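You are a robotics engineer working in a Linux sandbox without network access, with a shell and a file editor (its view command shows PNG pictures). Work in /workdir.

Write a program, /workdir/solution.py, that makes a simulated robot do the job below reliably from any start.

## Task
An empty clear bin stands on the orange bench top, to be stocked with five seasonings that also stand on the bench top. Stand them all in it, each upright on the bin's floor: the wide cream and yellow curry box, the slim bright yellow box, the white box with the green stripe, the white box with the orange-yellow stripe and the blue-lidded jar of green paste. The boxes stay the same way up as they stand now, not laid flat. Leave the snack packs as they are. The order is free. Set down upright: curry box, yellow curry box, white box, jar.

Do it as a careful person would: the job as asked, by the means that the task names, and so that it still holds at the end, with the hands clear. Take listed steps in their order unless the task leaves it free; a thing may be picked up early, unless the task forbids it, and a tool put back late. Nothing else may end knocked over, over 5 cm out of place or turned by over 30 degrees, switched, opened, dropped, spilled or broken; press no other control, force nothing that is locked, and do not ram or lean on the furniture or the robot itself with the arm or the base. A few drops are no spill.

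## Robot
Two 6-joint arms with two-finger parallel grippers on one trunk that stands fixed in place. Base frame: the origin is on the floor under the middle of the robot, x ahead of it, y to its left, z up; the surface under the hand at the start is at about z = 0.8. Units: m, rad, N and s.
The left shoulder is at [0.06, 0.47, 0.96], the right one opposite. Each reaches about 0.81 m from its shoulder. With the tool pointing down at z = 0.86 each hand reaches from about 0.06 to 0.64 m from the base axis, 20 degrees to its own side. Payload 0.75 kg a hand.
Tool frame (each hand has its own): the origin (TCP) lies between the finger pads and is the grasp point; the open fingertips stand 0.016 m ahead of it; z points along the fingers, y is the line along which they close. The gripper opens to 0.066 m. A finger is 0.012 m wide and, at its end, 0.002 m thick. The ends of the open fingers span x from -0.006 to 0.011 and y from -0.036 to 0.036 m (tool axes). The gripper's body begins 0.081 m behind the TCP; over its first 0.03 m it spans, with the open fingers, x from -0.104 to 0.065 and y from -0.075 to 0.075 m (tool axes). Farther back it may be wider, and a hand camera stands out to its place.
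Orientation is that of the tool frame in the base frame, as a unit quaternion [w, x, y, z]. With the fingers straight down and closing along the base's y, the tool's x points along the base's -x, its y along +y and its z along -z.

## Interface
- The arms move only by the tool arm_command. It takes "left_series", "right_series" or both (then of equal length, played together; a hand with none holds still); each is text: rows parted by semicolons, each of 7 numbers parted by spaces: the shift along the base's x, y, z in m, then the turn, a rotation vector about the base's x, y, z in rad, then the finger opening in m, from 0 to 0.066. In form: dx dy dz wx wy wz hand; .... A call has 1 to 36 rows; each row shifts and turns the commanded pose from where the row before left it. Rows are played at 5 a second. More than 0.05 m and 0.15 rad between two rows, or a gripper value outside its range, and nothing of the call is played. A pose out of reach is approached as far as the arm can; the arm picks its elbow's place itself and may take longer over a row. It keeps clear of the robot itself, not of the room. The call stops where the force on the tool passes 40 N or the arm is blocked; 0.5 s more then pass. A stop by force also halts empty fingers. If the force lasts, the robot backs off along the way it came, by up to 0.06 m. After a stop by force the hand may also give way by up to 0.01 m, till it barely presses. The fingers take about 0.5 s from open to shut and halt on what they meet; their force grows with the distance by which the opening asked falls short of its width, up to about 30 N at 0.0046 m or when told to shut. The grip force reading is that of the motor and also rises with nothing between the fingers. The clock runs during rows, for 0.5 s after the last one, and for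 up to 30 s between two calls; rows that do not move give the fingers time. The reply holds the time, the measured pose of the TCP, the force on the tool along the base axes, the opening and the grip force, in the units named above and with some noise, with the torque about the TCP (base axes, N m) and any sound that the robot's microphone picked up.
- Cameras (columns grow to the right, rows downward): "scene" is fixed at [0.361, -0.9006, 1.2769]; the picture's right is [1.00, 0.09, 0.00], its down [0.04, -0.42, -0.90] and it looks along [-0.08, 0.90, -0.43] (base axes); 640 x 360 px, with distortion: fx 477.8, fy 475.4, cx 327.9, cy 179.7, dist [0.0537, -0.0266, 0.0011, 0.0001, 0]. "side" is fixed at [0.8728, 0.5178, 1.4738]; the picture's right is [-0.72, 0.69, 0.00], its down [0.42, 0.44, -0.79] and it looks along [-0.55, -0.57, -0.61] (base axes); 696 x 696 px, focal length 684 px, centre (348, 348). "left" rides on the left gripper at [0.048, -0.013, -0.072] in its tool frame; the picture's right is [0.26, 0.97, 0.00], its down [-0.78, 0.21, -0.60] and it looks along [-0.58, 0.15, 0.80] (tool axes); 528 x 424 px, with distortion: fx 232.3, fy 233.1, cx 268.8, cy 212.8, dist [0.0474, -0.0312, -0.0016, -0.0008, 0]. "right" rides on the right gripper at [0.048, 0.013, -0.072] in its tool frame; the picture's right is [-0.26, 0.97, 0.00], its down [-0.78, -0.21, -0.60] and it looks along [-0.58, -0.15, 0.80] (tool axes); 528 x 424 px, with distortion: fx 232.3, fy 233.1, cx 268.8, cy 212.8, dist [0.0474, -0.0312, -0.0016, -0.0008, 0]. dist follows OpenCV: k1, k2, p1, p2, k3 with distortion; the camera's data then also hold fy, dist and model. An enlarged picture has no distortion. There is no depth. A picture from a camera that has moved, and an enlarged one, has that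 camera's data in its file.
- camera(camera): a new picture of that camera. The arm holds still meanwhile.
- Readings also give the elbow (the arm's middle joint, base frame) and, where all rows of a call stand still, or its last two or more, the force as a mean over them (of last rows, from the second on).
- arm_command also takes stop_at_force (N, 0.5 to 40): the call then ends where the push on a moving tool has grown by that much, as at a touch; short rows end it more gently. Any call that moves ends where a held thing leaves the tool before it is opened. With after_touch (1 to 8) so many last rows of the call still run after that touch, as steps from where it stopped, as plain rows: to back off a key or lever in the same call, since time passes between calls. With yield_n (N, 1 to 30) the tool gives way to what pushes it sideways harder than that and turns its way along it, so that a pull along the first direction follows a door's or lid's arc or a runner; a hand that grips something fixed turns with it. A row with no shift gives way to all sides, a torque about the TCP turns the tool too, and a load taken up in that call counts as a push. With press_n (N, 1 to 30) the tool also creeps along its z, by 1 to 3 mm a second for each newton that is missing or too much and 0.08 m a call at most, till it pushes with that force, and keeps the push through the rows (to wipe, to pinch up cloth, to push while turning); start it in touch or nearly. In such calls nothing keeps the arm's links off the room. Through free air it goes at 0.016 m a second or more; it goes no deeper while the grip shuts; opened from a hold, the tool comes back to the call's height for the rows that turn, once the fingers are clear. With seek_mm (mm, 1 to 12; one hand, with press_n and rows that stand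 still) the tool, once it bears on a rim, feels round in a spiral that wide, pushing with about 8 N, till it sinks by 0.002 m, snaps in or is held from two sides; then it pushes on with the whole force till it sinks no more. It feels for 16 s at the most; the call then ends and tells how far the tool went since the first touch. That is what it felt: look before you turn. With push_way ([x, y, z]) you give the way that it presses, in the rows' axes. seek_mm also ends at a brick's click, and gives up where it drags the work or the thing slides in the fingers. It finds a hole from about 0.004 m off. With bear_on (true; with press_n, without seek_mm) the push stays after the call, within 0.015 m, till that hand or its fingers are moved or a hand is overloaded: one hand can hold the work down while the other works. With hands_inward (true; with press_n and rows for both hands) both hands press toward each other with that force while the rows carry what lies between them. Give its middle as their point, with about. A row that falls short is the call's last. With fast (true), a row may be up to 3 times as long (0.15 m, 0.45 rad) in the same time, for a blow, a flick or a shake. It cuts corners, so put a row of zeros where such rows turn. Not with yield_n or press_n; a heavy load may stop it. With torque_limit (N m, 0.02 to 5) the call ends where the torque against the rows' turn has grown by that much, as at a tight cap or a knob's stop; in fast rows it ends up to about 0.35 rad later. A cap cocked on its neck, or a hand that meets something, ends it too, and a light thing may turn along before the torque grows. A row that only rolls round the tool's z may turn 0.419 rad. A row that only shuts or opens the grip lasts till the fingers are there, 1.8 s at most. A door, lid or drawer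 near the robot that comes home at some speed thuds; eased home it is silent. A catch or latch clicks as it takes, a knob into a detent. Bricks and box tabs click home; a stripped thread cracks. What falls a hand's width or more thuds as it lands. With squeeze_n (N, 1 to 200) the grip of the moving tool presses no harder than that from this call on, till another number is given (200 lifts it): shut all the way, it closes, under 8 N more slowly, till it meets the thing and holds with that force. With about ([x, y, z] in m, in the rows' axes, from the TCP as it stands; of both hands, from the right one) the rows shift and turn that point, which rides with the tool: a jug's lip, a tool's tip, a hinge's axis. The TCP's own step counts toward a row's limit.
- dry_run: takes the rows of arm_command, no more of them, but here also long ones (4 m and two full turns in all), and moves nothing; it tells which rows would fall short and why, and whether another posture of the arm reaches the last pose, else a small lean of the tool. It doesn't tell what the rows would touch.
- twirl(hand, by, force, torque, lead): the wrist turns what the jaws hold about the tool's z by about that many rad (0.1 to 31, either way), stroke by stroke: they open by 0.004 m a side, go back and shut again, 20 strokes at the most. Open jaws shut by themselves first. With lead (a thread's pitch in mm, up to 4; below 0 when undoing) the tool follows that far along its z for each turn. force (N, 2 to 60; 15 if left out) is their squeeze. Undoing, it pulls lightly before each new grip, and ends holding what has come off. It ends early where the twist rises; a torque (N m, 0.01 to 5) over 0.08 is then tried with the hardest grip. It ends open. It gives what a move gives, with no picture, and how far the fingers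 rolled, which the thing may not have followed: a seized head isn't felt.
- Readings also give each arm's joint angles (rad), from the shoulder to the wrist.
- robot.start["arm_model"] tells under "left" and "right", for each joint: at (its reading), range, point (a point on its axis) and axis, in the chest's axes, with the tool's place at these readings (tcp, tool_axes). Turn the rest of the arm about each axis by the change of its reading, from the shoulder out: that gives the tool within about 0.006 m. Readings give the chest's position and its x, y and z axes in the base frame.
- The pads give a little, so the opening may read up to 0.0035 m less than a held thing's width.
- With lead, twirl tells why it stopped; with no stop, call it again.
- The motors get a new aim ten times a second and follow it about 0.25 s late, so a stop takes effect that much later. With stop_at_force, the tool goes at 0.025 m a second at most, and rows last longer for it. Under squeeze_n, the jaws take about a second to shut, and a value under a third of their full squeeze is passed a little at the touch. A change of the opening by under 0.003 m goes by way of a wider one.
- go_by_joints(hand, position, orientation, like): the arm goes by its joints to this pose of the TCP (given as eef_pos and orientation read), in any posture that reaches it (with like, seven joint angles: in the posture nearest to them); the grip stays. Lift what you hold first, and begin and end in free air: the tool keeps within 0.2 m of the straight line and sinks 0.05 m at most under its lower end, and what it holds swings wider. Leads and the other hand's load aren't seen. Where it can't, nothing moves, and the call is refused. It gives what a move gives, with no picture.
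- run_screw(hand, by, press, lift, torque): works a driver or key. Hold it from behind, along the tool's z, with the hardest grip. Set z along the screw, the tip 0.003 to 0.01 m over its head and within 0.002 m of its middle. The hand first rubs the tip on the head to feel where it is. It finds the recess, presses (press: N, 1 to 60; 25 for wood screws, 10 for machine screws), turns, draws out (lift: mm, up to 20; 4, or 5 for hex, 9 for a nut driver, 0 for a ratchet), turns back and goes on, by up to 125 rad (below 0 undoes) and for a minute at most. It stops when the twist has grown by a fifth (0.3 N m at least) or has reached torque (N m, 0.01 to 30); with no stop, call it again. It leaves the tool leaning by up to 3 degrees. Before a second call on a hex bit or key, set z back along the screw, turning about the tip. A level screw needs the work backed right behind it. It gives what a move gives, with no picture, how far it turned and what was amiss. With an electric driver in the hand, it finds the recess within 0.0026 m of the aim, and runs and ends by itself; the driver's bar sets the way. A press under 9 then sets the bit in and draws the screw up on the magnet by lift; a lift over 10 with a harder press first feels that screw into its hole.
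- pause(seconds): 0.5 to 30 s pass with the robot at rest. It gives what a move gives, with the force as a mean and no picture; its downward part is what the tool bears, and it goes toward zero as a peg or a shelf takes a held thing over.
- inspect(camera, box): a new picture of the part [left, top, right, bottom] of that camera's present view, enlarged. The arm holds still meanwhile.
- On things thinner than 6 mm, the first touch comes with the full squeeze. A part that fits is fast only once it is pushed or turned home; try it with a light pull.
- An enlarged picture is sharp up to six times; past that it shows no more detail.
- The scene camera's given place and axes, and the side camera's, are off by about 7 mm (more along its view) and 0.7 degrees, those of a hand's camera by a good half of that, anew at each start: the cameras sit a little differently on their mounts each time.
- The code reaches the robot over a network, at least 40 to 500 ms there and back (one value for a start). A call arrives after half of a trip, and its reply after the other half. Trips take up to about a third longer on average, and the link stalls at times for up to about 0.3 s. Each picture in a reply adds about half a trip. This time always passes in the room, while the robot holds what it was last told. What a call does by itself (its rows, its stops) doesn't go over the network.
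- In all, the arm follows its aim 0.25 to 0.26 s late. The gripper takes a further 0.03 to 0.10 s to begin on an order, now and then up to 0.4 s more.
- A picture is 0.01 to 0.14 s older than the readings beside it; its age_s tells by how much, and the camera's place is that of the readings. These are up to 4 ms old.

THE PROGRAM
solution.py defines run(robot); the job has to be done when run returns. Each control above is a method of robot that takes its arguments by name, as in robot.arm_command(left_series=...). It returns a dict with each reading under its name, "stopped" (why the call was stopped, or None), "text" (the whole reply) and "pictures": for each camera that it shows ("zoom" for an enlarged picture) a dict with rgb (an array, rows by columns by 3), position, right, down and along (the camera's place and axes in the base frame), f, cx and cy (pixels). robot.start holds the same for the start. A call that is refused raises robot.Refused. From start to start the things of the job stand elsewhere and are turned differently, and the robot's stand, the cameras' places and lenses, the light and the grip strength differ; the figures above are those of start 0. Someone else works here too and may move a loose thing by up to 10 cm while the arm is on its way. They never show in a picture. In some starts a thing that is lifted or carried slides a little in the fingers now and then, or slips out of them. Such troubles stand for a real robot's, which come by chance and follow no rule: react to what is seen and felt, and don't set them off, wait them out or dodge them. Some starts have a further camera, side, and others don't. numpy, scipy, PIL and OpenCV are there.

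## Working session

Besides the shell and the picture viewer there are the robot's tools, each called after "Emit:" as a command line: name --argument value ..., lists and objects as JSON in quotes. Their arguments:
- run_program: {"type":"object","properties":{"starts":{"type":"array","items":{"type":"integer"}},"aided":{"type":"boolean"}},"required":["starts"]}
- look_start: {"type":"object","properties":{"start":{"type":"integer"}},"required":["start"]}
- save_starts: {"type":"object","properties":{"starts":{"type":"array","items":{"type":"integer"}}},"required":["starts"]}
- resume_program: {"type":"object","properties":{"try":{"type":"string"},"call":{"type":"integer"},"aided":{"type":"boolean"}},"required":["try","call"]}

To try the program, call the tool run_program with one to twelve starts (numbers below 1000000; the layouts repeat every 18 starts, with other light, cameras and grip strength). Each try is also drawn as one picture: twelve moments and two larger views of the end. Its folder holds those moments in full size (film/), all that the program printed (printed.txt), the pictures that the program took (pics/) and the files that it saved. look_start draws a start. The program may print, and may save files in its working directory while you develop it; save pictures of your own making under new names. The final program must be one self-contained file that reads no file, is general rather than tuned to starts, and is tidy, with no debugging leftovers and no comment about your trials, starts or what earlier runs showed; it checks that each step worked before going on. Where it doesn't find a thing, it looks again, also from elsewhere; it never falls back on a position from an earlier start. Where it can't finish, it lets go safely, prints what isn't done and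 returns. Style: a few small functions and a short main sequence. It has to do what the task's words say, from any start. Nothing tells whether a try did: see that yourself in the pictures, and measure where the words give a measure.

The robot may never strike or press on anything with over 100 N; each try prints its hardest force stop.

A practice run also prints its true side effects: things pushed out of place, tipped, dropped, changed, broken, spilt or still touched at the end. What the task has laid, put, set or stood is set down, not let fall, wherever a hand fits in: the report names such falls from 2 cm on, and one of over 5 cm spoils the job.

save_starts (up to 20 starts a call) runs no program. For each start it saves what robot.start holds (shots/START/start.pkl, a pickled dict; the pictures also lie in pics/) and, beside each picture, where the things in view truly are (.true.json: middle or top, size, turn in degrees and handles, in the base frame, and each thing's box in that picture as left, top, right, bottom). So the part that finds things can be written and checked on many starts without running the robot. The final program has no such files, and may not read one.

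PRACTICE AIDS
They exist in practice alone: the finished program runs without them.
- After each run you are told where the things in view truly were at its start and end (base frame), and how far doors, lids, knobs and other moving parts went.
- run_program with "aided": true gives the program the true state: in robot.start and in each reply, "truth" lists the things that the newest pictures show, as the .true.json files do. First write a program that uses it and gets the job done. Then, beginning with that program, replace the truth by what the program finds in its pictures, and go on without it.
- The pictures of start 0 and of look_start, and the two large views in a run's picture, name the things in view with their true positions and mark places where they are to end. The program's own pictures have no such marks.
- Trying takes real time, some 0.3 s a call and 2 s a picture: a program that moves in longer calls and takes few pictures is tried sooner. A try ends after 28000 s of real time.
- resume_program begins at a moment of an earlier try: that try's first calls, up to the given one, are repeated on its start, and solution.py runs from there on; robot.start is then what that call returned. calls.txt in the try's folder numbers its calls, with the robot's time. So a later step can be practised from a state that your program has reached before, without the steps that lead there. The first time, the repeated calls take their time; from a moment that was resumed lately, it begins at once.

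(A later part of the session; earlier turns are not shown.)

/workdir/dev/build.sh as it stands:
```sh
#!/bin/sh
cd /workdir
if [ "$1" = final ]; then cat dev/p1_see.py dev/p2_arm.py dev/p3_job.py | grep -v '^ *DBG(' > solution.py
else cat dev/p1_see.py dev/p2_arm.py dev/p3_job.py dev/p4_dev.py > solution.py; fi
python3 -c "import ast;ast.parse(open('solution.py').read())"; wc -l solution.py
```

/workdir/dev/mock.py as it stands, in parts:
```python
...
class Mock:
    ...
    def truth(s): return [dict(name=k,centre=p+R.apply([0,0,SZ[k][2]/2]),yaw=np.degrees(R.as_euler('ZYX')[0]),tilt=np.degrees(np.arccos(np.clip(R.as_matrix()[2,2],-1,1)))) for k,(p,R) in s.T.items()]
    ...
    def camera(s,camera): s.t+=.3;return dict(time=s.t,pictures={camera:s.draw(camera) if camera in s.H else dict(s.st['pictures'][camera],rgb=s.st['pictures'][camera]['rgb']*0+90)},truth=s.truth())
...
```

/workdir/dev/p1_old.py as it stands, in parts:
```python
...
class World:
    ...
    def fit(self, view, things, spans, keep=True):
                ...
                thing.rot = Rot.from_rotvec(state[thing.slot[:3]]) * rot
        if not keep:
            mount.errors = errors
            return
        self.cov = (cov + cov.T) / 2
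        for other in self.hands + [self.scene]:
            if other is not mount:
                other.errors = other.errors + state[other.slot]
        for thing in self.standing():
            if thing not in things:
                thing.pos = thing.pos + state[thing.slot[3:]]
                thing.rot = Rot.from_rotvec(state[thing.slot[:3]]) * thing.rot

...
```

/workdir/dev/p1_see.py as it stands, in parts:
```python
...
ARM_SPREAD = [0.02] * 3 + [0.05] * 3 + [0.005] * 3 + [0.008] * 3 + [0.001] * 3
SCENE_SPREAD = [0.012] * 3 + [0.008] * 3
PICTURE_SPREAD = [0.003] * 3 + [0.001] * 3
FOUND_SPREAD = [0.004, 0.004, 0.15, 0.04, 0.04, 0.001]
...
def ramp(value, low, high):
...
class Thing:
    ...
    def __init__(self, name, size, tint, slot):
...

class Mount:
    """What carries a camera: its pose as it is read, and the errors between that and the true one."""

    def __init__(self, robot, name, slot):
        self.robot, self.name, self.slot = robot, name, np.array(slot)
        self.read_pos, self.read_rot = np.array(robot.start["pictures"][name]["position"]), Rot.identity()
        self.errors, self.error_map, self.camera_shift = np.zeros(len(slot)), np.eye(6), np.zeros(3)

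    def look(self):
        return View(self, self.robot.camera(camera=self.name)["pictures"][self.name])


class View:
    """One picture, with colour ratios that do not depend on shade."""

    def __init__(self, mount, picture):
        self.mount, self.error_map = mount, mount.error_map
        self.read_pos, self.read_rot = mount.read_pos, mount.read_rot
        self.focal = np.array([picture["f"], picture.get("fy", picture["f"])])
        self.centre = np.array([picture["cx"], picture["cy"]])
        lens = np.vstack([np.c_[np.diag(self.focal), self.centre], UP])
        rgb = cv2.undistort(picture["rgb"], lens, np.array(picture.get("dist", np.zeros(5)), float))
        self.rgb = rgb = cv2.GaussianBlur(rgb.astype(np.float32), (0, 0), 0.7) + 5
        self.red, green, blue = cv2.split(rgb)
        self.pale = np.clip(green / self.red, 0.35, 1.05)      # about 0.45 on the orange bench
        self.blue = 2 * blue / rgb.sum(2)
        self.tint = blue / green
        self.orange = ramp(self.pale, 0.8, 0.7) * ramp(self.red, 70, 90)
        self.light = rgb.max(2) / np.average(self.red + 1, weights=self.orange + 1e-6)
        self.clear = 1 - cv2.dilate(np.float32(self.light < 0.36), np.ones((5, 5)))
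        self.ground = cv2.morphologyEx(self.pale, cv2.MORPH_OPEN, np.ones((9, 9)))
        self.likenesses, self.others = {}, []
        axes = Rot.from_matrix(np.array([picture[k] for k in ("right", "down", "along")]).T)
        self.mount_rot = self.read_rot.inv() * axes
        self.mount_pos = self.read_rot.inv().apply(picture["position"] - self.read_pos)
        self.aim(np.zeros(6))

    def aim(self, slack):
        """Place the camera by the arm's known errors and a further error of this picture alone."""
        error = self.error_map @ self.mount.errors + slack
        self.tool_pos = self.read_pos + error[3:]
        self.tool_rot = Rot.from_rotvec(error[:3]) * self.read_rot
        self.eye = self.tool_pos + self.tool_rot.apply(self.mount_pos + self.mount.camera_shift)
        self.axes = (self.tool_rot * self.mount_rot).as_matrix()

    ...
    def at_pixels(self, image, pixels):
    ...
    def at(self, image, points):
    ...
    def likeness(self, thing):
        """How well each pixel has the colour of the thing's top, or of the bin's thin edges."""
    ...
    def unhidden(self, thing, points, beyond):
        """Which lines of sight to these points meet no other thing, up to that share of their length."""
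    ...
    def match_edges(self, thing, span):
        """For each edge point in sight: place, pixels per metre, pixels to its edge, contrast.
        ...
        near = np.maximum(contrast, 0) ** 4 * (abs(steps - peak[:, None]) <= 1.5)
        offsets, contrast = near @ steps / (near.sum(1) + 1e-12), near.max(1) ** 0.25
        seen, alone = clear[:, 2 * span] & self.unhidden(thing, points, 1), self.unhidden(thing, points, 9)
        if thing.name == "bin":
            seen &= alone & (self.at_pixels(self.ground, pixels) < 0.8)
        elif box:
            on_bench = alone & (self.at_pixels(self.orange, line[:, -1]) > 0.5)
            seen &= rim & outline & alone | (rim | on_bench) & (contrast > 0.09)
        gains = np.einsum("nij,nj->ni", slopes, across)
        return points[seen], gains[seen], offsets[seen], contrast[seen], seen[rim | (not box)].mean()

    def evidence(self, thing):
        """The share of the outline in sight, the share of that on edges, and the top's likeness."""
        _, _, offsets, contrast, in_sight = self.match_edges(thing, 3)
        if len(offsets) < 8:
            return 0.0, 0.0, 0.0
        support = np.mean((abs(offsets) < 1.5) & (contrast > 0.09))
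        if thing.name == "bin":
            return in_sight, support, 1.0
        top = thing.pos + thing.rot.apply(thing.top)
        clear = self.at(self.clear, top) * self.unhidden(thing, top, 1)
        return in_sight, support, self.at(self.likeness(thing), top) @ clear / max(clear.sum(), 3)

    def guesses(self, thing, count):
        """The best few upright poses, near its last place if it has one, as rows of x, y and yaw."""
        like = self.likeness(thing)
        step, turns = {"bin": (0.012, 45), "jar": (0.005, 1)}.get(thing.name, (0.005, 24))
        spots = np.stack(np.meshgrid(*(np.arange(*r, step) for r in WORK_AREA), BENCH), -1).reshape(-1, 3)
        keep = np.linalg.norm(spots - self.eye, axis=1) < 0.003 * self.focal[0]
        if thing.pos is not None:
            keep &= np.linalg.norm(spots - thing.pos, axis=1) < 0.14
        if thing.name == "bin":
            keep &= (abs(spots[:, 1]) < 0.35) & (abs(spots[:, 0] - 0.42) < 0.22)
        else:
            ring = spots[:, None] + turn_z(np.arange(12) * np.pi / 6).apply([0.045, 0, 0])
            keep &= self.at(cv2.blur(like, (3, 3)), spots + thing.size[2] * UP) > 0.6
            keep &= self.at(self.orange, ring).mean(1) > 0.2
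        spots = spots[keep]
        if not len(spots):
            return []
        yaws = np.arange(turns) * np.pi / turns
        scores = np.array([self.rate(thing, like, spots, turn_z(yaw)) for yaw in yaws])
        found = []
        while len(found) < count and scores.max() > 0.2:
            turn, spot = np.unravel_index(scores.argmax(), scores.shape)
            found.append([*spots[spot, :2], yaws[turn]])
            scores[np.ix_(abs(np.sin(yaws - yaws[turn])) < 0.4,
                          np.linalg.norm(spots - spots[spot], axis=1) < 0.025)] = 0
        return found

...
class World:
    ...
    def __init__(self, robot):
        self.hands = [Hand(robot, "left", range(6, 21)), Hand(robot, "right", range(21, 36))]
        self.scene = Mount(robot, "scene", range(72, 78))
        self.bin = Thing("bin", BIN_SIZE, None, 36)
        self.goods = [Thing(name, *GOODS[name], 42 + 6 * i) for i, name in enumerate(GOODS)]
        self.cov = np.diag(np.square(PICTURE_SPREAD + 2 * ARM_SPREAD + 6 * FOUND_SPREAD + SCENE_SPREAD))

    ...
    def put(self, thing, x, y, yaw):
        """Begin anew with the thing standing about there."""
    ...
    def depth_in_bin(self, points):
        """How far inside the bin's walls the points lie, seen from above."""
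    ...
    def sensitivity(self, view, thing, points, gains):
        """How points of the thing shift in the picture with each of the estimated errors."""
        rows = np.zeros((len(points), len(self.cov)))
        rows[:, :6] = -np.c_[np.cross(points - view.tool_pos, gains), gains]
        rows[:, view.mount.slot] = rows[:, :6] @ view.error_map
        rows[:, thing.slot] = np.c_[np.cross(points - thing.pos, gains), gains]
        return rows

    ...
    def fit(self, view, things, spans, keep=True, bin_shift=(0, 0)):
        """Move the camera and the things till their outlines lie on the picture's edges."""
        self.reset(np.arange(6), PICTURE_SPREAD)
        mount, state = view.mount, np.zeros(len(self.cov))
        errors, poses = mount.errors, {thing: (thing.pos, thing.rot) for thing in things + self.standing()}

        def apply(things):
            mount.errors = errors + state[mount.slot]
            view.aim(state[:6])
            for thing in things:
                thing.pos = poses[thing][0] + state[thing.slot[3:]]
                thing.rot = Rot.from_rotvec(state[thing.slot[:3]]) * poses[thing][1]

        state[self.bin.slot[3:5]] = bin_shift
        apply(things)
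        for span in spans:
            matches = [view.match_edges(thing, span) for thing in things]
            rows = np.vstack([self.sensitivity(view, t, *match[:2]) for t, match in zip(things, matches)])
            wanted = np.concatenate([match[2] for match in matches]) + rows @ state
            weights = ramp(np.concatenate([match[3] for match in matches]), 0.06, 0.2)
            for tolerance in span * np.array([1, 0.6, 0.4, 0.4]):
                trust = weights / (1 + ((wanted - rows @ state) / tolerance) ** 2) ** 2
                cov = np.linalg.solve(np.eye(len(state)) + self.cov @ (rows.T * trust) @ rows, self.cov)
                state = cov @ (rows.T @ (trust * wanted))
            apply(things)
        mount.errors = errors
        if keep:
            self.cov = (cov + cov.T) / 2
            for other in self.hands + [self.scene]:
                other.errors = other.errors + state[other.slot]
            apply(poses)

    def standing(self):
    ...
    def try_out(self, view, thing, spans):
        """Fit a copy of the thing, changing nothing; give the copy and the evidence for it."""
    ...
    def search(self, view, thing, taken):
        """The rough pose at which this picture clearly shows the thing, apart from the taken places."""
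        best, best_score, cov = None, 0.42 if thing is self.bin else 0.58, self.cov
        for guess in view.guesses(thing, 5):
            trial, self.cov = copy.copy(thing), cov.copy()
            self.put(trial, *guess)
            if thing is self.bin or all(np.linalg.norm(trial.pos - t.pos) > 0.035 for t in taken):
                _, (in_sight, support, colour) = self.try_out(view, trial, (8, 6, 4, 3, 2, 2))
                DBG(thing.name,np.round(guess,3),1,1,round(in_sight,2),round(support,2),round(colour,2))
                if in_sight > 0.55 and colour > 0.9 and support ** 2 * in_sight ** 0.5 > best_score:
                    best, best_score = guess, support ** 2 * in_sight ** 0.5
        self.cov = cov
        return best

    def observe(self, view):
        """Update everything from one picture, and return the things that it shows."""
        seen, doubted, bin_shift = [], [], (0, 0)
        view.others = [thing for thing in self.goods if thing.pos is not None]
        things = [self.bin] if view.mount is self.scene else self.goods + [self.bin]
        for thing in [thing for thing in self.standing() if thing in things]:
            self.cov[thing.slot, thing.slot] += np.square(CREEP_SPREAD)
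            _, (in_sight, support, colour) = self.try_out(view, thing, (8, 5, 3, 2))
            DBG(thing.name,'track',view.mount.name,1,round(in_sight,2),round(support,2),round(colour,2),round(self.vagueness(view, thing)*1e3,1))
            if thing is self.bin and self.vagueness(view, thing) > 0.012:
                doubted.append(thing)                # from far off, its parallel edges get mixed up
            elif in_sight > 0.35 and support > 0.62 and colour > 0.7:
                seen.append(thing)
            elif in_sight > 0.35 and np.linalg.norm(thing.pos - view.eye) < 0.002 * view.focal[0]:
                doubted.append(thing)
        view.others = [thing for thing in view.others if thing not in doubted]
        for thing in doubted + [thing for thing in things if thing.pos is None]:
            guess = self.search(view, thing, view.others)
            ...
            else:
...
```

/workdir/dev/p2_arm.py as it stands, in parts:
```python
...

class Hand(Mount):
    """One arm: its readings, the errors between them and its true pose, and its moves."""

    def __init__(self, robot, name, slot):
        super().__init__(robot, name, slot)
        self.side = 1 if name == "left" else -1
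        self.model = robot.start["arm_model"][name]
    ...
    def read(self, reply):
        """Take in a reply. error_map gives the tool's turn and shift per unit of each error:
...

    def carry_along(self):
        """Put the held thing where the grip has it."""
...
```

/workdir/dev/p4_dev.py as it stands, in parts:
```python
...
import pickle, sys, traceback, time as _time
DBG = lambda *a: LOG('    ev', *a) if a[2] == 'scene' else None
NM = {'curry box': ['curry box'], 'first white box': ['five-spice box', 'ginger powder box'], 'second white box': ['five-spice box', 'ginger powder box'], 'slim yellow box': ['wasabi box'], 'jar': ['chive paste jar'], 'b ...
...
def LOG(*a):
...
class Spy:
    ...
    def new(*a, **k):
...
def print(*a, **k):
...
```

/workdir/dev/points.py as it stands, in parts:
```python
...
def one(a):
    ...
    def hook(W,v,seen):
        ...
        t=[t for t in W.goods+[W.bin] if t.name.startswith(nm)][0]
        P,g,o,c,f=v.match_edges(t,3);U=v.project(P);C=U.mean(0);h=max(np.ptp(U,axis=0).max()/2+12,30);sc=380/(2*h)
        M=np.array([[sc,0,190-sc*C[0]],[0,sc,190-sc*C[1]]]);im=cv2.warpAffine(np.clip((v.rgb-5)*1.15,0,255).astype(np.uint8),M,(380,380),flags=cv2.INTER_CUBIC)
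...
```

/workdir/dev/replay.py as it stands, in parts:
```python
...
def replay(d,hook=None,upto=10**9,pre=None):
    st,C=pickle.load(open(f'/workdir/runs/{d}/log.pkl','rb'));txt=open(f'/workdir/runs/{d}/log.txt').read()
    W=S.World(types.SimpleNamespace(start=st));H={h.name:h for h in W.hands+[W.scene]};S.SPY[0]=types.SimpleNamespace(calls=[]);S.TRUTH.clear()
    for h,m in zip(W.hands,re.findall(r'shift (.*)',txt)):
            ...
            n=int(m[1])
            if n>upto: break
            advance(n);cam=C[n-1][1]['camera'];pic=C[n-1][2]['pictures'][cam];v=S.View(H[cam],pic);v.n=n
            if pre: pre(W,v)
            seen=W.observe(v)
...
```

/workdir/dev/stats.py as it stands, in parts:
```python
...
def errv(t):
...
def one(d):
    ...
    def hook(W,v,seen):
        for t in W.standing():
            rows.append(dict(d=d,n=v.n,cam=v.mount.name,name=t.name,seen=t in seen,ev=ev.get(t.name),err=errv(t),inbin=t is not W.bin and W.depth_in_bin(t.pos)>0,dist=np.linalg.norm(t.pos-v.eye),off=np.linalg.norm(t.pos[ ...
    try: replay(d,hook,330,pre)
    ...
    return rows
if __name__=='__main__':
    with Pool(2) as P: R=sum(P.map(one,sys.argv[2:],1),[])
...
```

View /workdir/dev/m.png

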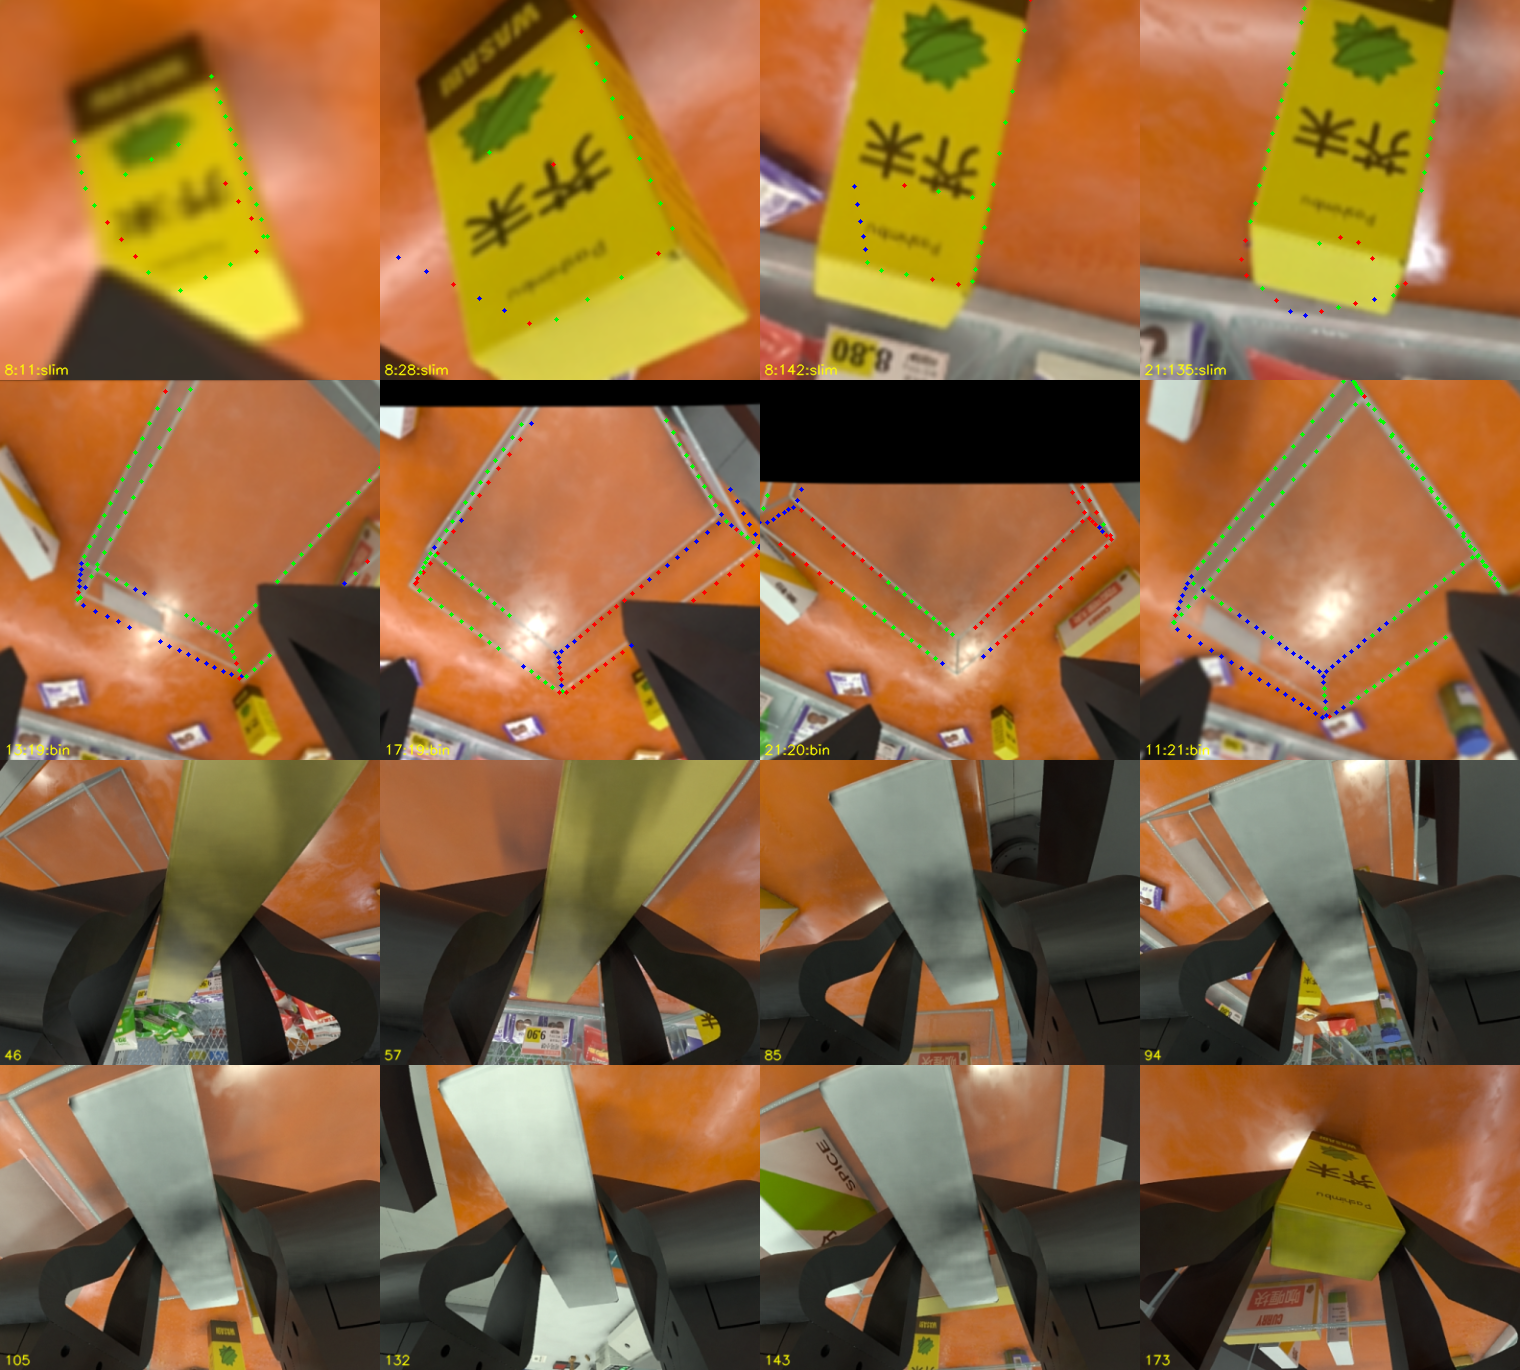

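```bash
cd /workdir; python3 - <<'E'
p='dev/p1_see.py';s=open(p).read()
a=s.index("        gains = np.einsum(\"nij,nj->ni\", slopes, across)");b=s.index('    def guesses')
s=s[:a]+'''        gains = np.einsum("nij,nj->ni", slopes, across)
        good = abs(offsets) < np.maximum(0.001 * np.linalg.norm(gains, axis=1), 1.5)
        good &= contrast > (0.06 if thing.name == "bin" else 0.09)
        judged = rim | (not box)
        return Match(points[seen], gains[seen], offsets[seen], contrast[seen], seen[judged].mean(),
                     good[seen & judged].sum() / max((seen & judged).sum(), 8))

    def evidence(self, thing):
        """The share of the outline in sight, the share of that on edges, and the top's likeness."""
        match = self.match_edges(thing, 3)
        if thing.name == "bin":
            return match.in_sight, match.support, 1.0
        top = thing.pos + thing.rot.apply(thing.top)
        clear = self.at(self.clear, top) * self.unhidden(thing, top, 1)
        return match.in_sight, match.support, self.at(self.likeness(thing), top) @ clear / max(clear.sum(), 3)

'''+s[b:]
a=s.index("class Mount:");b=s.index("class View:")
s=s[:a]+'''Match = namedtuple("Match", "points gains offsets contrast in_sight support")


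'''+s[b:]
s=s.replace('''    def __init__(self, mount, picture):
        self.mount, self.error_map = mount, mount.error_map
        self.read_pos, self.read_rot = mount.read_pos, mount.read_rot''','''    def __init__(self, hand, picture):
        self.hand, self.error_map = hand, hand.error_map
        self.read_pos, self.read_rot = hand.read_pos, hand.read_rot''')
s=s.replace("self.mount.errors","self.hand.errors").replace("self.mount.camera_shift","self.hand.camera_shift").replace("view.mount.slot","view.hand.slot").replace("view.mount.name","view.hand.name")
s=s.replace("mount, state = view.mount,","hand, state = view.hand,").replace("errors, poses = mount.errors","errors, poses = hand.errors").replace("mount.errors = errors + state[mount.slot]","hand.errors = errors + state[hand.slot]").replace("        mount.errors = errors\n","        hand.errors = errors\n")
s=s.replace("for other in self.hands + [self.scene]:","for other in self.hands:")
s=s.replace('''        self.scene = Mount(robot, "scene", range(72, 78))\n''','').replace(" + SCENE_SPREAD","").replace("SCENE_SPREAD = [0.012] * 3 + [0.008] * 3\n","")
s=s.replace('''        things = [self.bin] if view.mount is self.scene else self.goods + [self.bin]
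        for thing in [thing for thing in self.standing() if thing in things]:''','''        for thing in self.standing():''')
s=s.replace("for thing in things if thing.pos is None]:","for thing in self.goods + [self.bin] if thing.pos is None]:")
s=s.replace('''            rows = np.vstack([self.sensitivity(view, t, *match[:2]) for t, match in zip(things, matches)])
            wanted = np.concatenate([match[2] for match in matches]) + rows @ state
            weights = ramp(np.concatenate([match[3] for match in matches]), 0.06, 0.2)''','''            rows = np.vstack([self.sensitivity(view, t, m.points, m.gains) for t, m in zip(things, matches)])
            wanted = np.concatenate([match.offsets for match in matches]) + rows @ state
            weights = ramp(np.concatenate([match.contrast for match in matches]), 0.06, 0.2)''')
s=s.replace("in_sight > 0.35 and support > 0.62 and colour > 0.7","in_sight > 0.35 and support > 0.7 and colour > 0.7")
s=s.replace("if in_sight > 0.55 and colour > 0.9 and","if in_sight > (0.5 if thing is self.bin else 0.7) and colour > 0.9 and")
open(p,'w').write(s)

p='dev/p2_arm.py';s=open(p).read()
s=s.replace("class Hand(Mount):","class Hand:")
s=s.replace('''        super().__init__(robot, name, slot)
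''','''        self.robot, self.name, self.slot = robot, name, np.array(slot)
        self.errors, self.camera_shift = np.zeros(len(slot)), np.zeros(3)
''')
s=s.replace('''    def carry_along(self):''','''    def look(self):
        return View(self, self.robot.camera(camera=self.name)["pictures"][self.name])

    def carry_along(self):''')
open(p,'w').write(s)
p='dev/p4_dev.py';s=open(p).read()
s=s.replace("v.mount.name","v.hand.name").replace("DBG = lambda *a: LOG('    ev', *a) if a[2] == 'scene' else None","DBG = lambda *a: None")
open(p,'w').write(s)
p='dev/replay.py';s=open(p).read()
s=s.replace("W.hands+[W.scene]","W.hands").replace("v.mount.name","v.hand.name").replace("            if n>upto: break\n","            if n>upto: break\n            if C[n-1][1]['camera']=='scene': continue\n")
open(p,'w').write(s)
p='dev/stats.py';s=open(p).read()
s=s.replace("v.mount.name","v.hand.name")
open(p,'w').write(s)
p='dev/points.py';s=open(p).read()
s=s.replace("P,g,o,c,f=v","P,g,o,c,f,_=v")
open(p,'w').write(s)
E
sed -i "s/, 'scene',''.join.*)$/)/" dev/stats3.py
RUNS=$(echo 008_start{7,8,9,11,12,13,14,15,16,17,21,23}); dev/build.sh; python3 dev/stats.py /tmp/new.pkl $RUNS; python3 dev/stats2.py /tmp/new.pkl; python3 dev/stats3.py /tmp/new.pkl
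```

```text
1029 solution.py
/tmp/new.pkl
 curry in0 seen   28  xy-bin p50 1.7 p90 4.6 max 6.5 | yaw p50 0.7 p90 0.9 max 1 | sight p10 0.84 support p10 0.84 p50 0.97
 curry in1 seen  178  xy-bin p50 0.9 p90 1.9 max 3.4 | yaw p50 0.3 p90 0.9 max 1 | sight p10 0.58 support p10 0.84 p50 0.97
 first in0 seen   47  xy-bin p50 2.7 p90 4.5 max 6.2 | yaw p50 0.6 p90 1.1 max 3 | sight p10 0.87 support p10 0.92 p50 1.00
 first in1 seen  156  xy-bin p50 1.2 p90 1.8 max 5.5 | yaw p50 0.3 p90 0.7 max 7 | sight p10 0.61 support p10 0.92 p50 1.00
 secon in0 seen   60  xy-bin p50 1.8 p90 5.0 max 5.8 | yaw p50 0.5 p90 0.8 max 2 | sight p10 0.61 support p10 0.88 p50 1.00
 secon in1 seen  115  xy-bin p50 1.2 p90 2.4 max 2.9 | yaw p50 0.3 p90 0.9 max 2 | sight p10 0.61 support p10 0.84 p50 1.00
 slim  in0 seen  101  xy-bin p50 1.2 p90 2.8 max 7.1 | yaw p50 0.5 p90 2.0 max 7 | sight p10 0.70 support p10 0.90 p50 1.00
 slim  in1 seen   82  xy-bin p50 1.2 p90 2.2 max 6.6 | yaw p50 0.3 p90 1.0 max 2 | sight p10 0.66 support p10 0.94 p50 1.00
 jar   in0 seen   69  xy-bin p50 1.9 p90 3.8 max 7.2 | yaw p50 0.0 p90 0.0 max 0 | sight p10 0.46 support p10 0.90 p50 1.00
 jar   in1 seen   68  xy-bin p50 1.0 p90 1.7 max 2.8 | yaw p50 0.0 p90 0.0 max 0 | sight p10 0.53 support p10 0.94 p50 1.00
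 bin   in0 seen  157  xy-bin p50 2.0 p90 7.0 max 8.7 | yaw p50 0.3 p90 0.6 max 1 | sight p10 0.36 support p10 0.77 p50 0.88
outliers
start8 16 seco [  8. -37.  -0.  -5.   0.] None 0.65
start9 13 seco [-16.  48.   0.   6.   0.] None 0.62
start9 178 slim [6. 1. 0. 7. 0.] [1.0, 0.9, 0.98, 4.7] 0.8
start12 8 curr [ 19. -43.  -0.  -6.   0.] None 0.58
start14 10 seco [-180.   37.   -0.  -26.    0.] None 0.58
start14 148 firs [1. 0. 0. 7. 0.] [0.84, 0.62, 0.86, 4.7] 0.46
start15 10 firs [-96.  66.   0. -65.   0.] None 0.62
start15 10 seco [-97. 119.   0. -67.   0.] None 0.58
start21 11 slim [13.  6.  0. 34.  0.] None 0.55
doubted
curry 12 11:126(0.4,0.94,0.6,v2,d30) 12:104(0.7,0.90,0.7,v3,d30) 12:153(0.6,0.57,1.0,v3,d35) 13:135(0.4,0.00,0.6,v3,d28) 16:125(0.8,0.76,0.7,v3,d31) 21:126(0.6,0.68,1.0,v2,d26)
first 12 9:172(0.7,0.28,0.3,v2,d26) 9:175(0.6,0.25,0.4,v2,d35) 9:178(0.9,0.12,0.3,v2,d35) 9:181(0.7,0.21,0.4,v3,d35)
secon 20 
slim 12 14:31(1.0,1.00,0.5,v3,d32) 17:206(0.5,0.56,0.4,v2,d36)
jar 13 7:35(0.4,0.67,1.0,v4,d29) 9:24(0.4,0.00,0.0,v4,d34) 12:31(0.6,0.12,0.3,v8,d26) 15:172(1.0,0.04,0.0,v2,d21) 15:176(1.0,0.00,0.0,v3,d36) 15:231(0.4,0.83,0.4,v2,d35) 21:223(0.4,0.92,0.5,v2,d35)
bin 29 7:220(0.5,0.61,1.0,v4,d35) 8:16(0.7,0.23,1.0,v51,d63) 8:18(0.4,0.46,1.0,v24,d53) 9:13(0.4,0.70,1.0,v54,d71) 11:17(0.5,0.59,1.0,v54,d70) 11:166(0.5,0.69,1.0,v2,d40) 11:213(0.4,0.69,1.0,v2,d32) 11:232(0.4,0.63,1.0,v3,d64) 11:241(0.6,0.68,1.0,v3,d71) 11:253(0.7,0.67,1.0,v3,d46) 12:17(0.6,0.66,1.0,v54,d69) 12:19(0.4,0.78,1.0,v27,d57) 13:19(0.5,0.75,1.0,v19,d48) 13:216(0.5,0.59,1.0,v5,d35) 14:15(0.4,0.61,1.0,v55,d72) 14:17(0.4,0.97,1.0,v51,d60) 15:15(0.6,0.74,1.0,v52,d67) 15:136(0.6,0.70,1.0,v4,d51) 15:252(0.4,0.66,1.0,v3,d70) 16:15(0.4,0.51,1.0,v55,d71) 16:134(0.5,0.51,1.0,v5,d55) 16:227(0.7,0.66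,1.0,v3,d63) 16:229(0.5,0.67,1.0,v3,d57) 16:236(0.5,0.66,1.0,v3,d75) 16:259(0.4,0.54,1.0,v3,d62) 17:1
bin in survey
start7 
start8 r16-(0.7,0.23,v51) r18-(0.4,0.46,v24) r20+(0.6,0.78,v19)
start9 r13-(0.4,0.70,v54) r15-(0.3,0.53,v27) r17+(0.9,0.34,v23)
start11 r17-(0.5,0.59,v54) r19-(0.3,0.92,v27) r21+(1.0,0.79,v22)
start12 r17-(0.6,0.66,v54) r19-(0.4,0.78,v27) r21+(0.9,0.79,v20)
start13 r19-(0.5,0.75,v19)
start14 r15-(0.4,0.61,v55) r17-(0.4,0.97,v51) r19+(0.9,0.82,v48)
start15 r15-(0.6,0.74,v52) r17+(0.3,0.76,v11) r19+(0.9,0.96,v6)
start16 r15-(0.4,0.51,v55) r17-(0.3,0.92,v15) r19+(0.9,0.89,v15)
start17 r15-(0.5,0.56,v51) r17-(0.4,0.96,v25) r19+(0.7,0.78,v19)
start21 r16-(0.7,0.83,v49) r18-(0.5,0.88,v23) r20+(0.5,0.93,v19)
start23 r13+(0.7,0.79,v52) r15-(0.3,0.96,v6) r17+(0.8,0.72,v5)
```

```bash
cd /workdir; python3 dev/points.py 008_start14:10:seco 008_start15:10:firs 008_start15:10:seco 008_start21:11:slim; python3 - <<'E'
import pickle,numpy as np
R=pickle.load(open('/tmp/new.pkl','rb'))
# first sightings
print(' '.join('%s%d'%(r['name'][:2],r['dist']*100) for r in R if r['seen'] and not r['ev'] and r['n']<23))
E
```

```text
008_start15:10:firs [0.47 0.61 1.  ]
008_start15:10:seco [0.37 1.   1.  ]
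008_start14:10:seco [0.89 0.71 1.  ]
008_start21:11:slim [0.65 0.38 0.67]
cu50 ja60 sl51 fi47 se54 cu66 ja56 bi56 fi52 se65 sl67 cu51 sl66 ja63 bi50 fi48 se61 sl57 ja64 bi54 fi51 se54 cu58 ja50 sl50 bi52 fi52 se66 ja60 cu44 sl52 bi49 fi47 se61 cu54 ja50 sl53 fi66 se58 bi51 cu48 sl58 ja54 fi61 se58 bi52 cu51 ja69 sl51 bi57 fi54 se54 cu50 sl52 ja51 bi53 fi53 se49 ja58 cu46 sl54 bi59 fi47 se64 cu55 ja65 sl52 bi55 fi50 se66
```

View /workdir/dev/m.png

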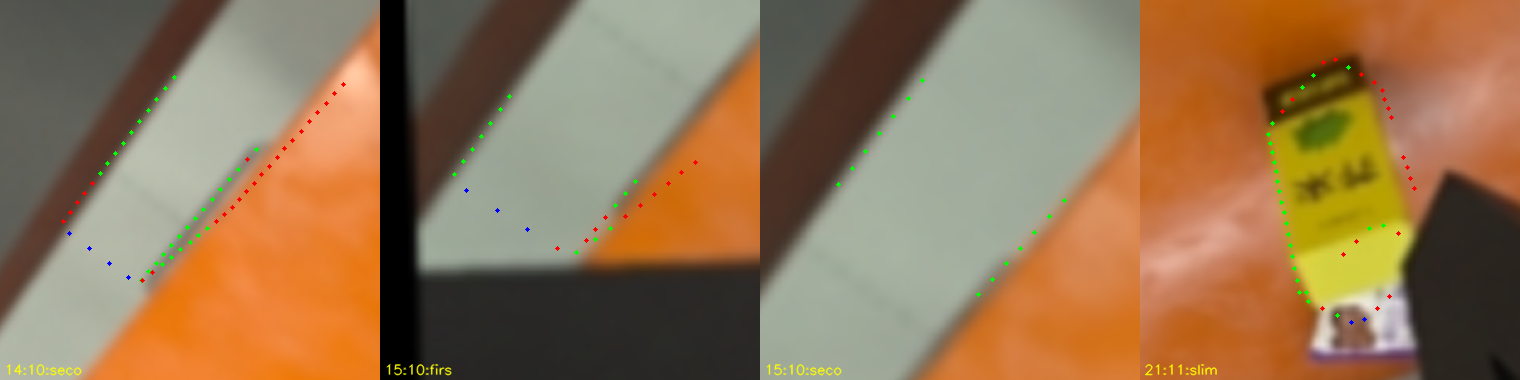

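```bash
cd /workdir; python3 - <<'E'
p='dev/p1_see.py';s=open(p).read()
s=s.replace('"points gains offsets contrast in_sight support")','"points gains offsets contrast in_sight support backed")')
s=s.replace('''        if thing.name == "bin":
            seen &= alone & (self.at_pixels(self.ground, pixels) < 0.8)
        elif box:
            on_bench = alone & (self.at_pixels(self.orange, line[:, -1]) > 0.5)
            seen &= rim & outline & alone | (rim | on_bench) & (contrast > 0.09)
''','''        on_bench = self.at_pixels(self.orange, line[:, -1]) > 0.5
        if thing.name == "bin":
            seen &= alone & (self.at_pixels(self.ground, pixels) < 0.8)
        elif box:
            seen &= rim & outline & alone | (rim | on_bench & alone) & (contrast > 0.09)
''')
s=s.replace('''max((seen & judged).sum(), 8))
''','''max((seen & judged).sum(), 8),
                     (on_bench | ~alone)[outline].mean() if box else 1.0)
''')
s=s.replace('''            return match.in_sight, match.support, 1.0
''','''            return match.in_sight, match.support, 1.0, 1.0
''')
s=s.replace("self.at(self.likeness(thing), top) @ clear / max(clear.sum(), 3)\n","self.at(self.likeness(thing), top) @ clear / max(clear.sum(), 3), match.backed\n")
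s=s.replace("_, (in_sight, support, colour) = self.try_out(view, trial,","_, (in_sight, support, colour, backed) = self.try_out(view, trial,")
s=s.replace("_, (in_sight, support, colour) = self.try_out(view, thing,","_, (in_sight, support, colour, _) = self.try_out(view, thing,")
s=s.replace("and colour > 0.9 and support ** 2","and colour > 0.9 and backed > 0.62 and support ** 2")
s=s.replace("DBG(thing.name,np.round(guess,3),1,1,round(in_sight,2),round(support,2),round(colour,2))","DBG(thing.name,np.round(guess,3),1,1,round(in_sight,2),round(support,2),round(colour,2),round(backed,2))")
open(p,'w').write(s)
E
cat > dev/searchstat.py <<'E'
"""For every picture: search each thing afresh, anywhere, and compare the candidates with the truth."""
import sys,pickle;sys.path.insert(0,'/workdir/dev')
from stats import *
def one(d):
    rows=[]
    def hook(W,v,seen):
        if v.n>22 and v.n%3: return
        v.aim(np.zeros(6));cov=W.cov
        for t in [W.goods[i] for i in(0,1,3,4)]+[W.bin]:
            if any(h.held is t for h in W.hands): continue
            u=copy.copy(t);u.pos=None;keep=v.others;v.others=[o for o in keep if o.tint!=t.tint]
            for g in v.guesses(u,5):
                W.cov=cov.copy();W.put(u,*g)
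                if t is not W.bin and any(np.linalg.norm(u.pos-o.pos)<.035 for o in v.others): continue
                tr,ev=W.try_out(v,u,(8,6,4,3,2,2));e=errv(tr)
                if e is not None: rows.append(dict(d=d,n=v.n,name=t.name,ev=ev,err=e,dist=np.linalg.norm(tr.pos-v.eye),inbin=W.depth_in_bin(tr.pos)>0))
            v.others=keep
        W.cov=cov
    S.DBG=lambda *a:None
    try: replay(d,hook,240)
    except Exception as e: import traceback;print(d,traceback.format_exc()[-300:])
    return rows
if __name__=='__main__':
    with Pool(2) as P: R=sum(P.map(one,sys.argv[1:],1),[])
    pickle.dump(R,open('/tmp/search.pkl','wb'))
E
dev/build.sh; time python3 dev/searchstat.py 008_start{7,8,9,11,12,13,14,15,16,17,21,23}; cat > dev/searchstat2.py <<'E'
import pickle,numpy as np
R=pickle.load(open('/tmp/search.pkl','rb'))
for nm in('curry','first','slim','jar','bin'):
    A=[r for r in R if r['name'].startswith(nm)]
    for r in A:
        i,s,c,b=r['ev'];r['score']=s*s*i**.5*(i>(.5 if nm=='bin' else .7))*(c>.9)*(b>.62);r['ok']=np.hypot(*r['err'][:2])<(25 if r['n']<22 else 12) and abs(r['err'][3])<10 and r['err'][4]<20
    V={}
    for r in A:
        k=r['d'],r['n']
        if k not in V or r['score']>V[k]['score']: V[k]=r
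    T=[r['score'] for r in V.values() if r['ok'] and r['score']>0]
    print(nm,'true',len(T),np.percentile(T,[5,10,25,50]).round(2),'backed',np.percentile([r['ev'][3] for r in A if r['ok'] and r['ev'][0]>.7 and r['ev'][1]>.85],[5,10,25]).round(2))
    print('   false',' '.join('%s:%d(s%.2f b%.2f d%d e%d,%d)'%(r['d'][9:],r['n'],r['score'],r['ev'][3],r['dist']*100,np.hypot(*r['err'][:2]),r['err'][3]) for r in sorted(V.values(),key=lambda r:-r['score']) if not r['ok'] and r['score']>.33)[:600])
E
python3 dev/searchstat2.py
```

```text
1030 solution.py
curry true 53 [0.56 0.64 0.83 0.91] backed [0.66 0.69 0.75]
   false 12:8(s0.80 b0.70 d58 e45,-6) 14:72(s0.73 b0.62 d38 e13,0)
first true 82 [0.85 0.93 0.95 1.  ] backed [0.6  0.65 0.78]
   false 9:13(s1.00 b1.00 d48 e29,5) 14:15(s0.84 b0.67 d68 e29,12) 12:240(s0.79 b0.64 d55 e236,0) 11:30(s0.40 b0.66 d51 e544,88) 11:177(s0.38 b0.62 d36 e327,10) 15:222(s0.34 b0.64 d60 e344,3)
slim true 64 [0.88 0.9  1.   1.  ] backed [0.63 0.69 0.85]
   false 11:63(s0.56 b0.92 d55 e233,-84) 9:69(s0.54 b0.98 d68 e81,12) 21:7(s0.39 b0.75 d70 e28,45) 8:7(s0.36 b0.85 d67 e53,81)
jar true 55 [0.79 0.85 0.87 0.89] backed [1. 1. 1.]
   false 16:6(s0.94 b1.00 d69 e30,0) 12:8(s0.73 b1.00 d50 e32,0)
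bin true 43 [0.41 0.43 0.47 0.51] backed [1. 1. 1.]
   false 8:16(s0.42 b1.00 d63 e34,-4)
real	5m48.739s
user	11m0.326s
sys	0m7.888s
```

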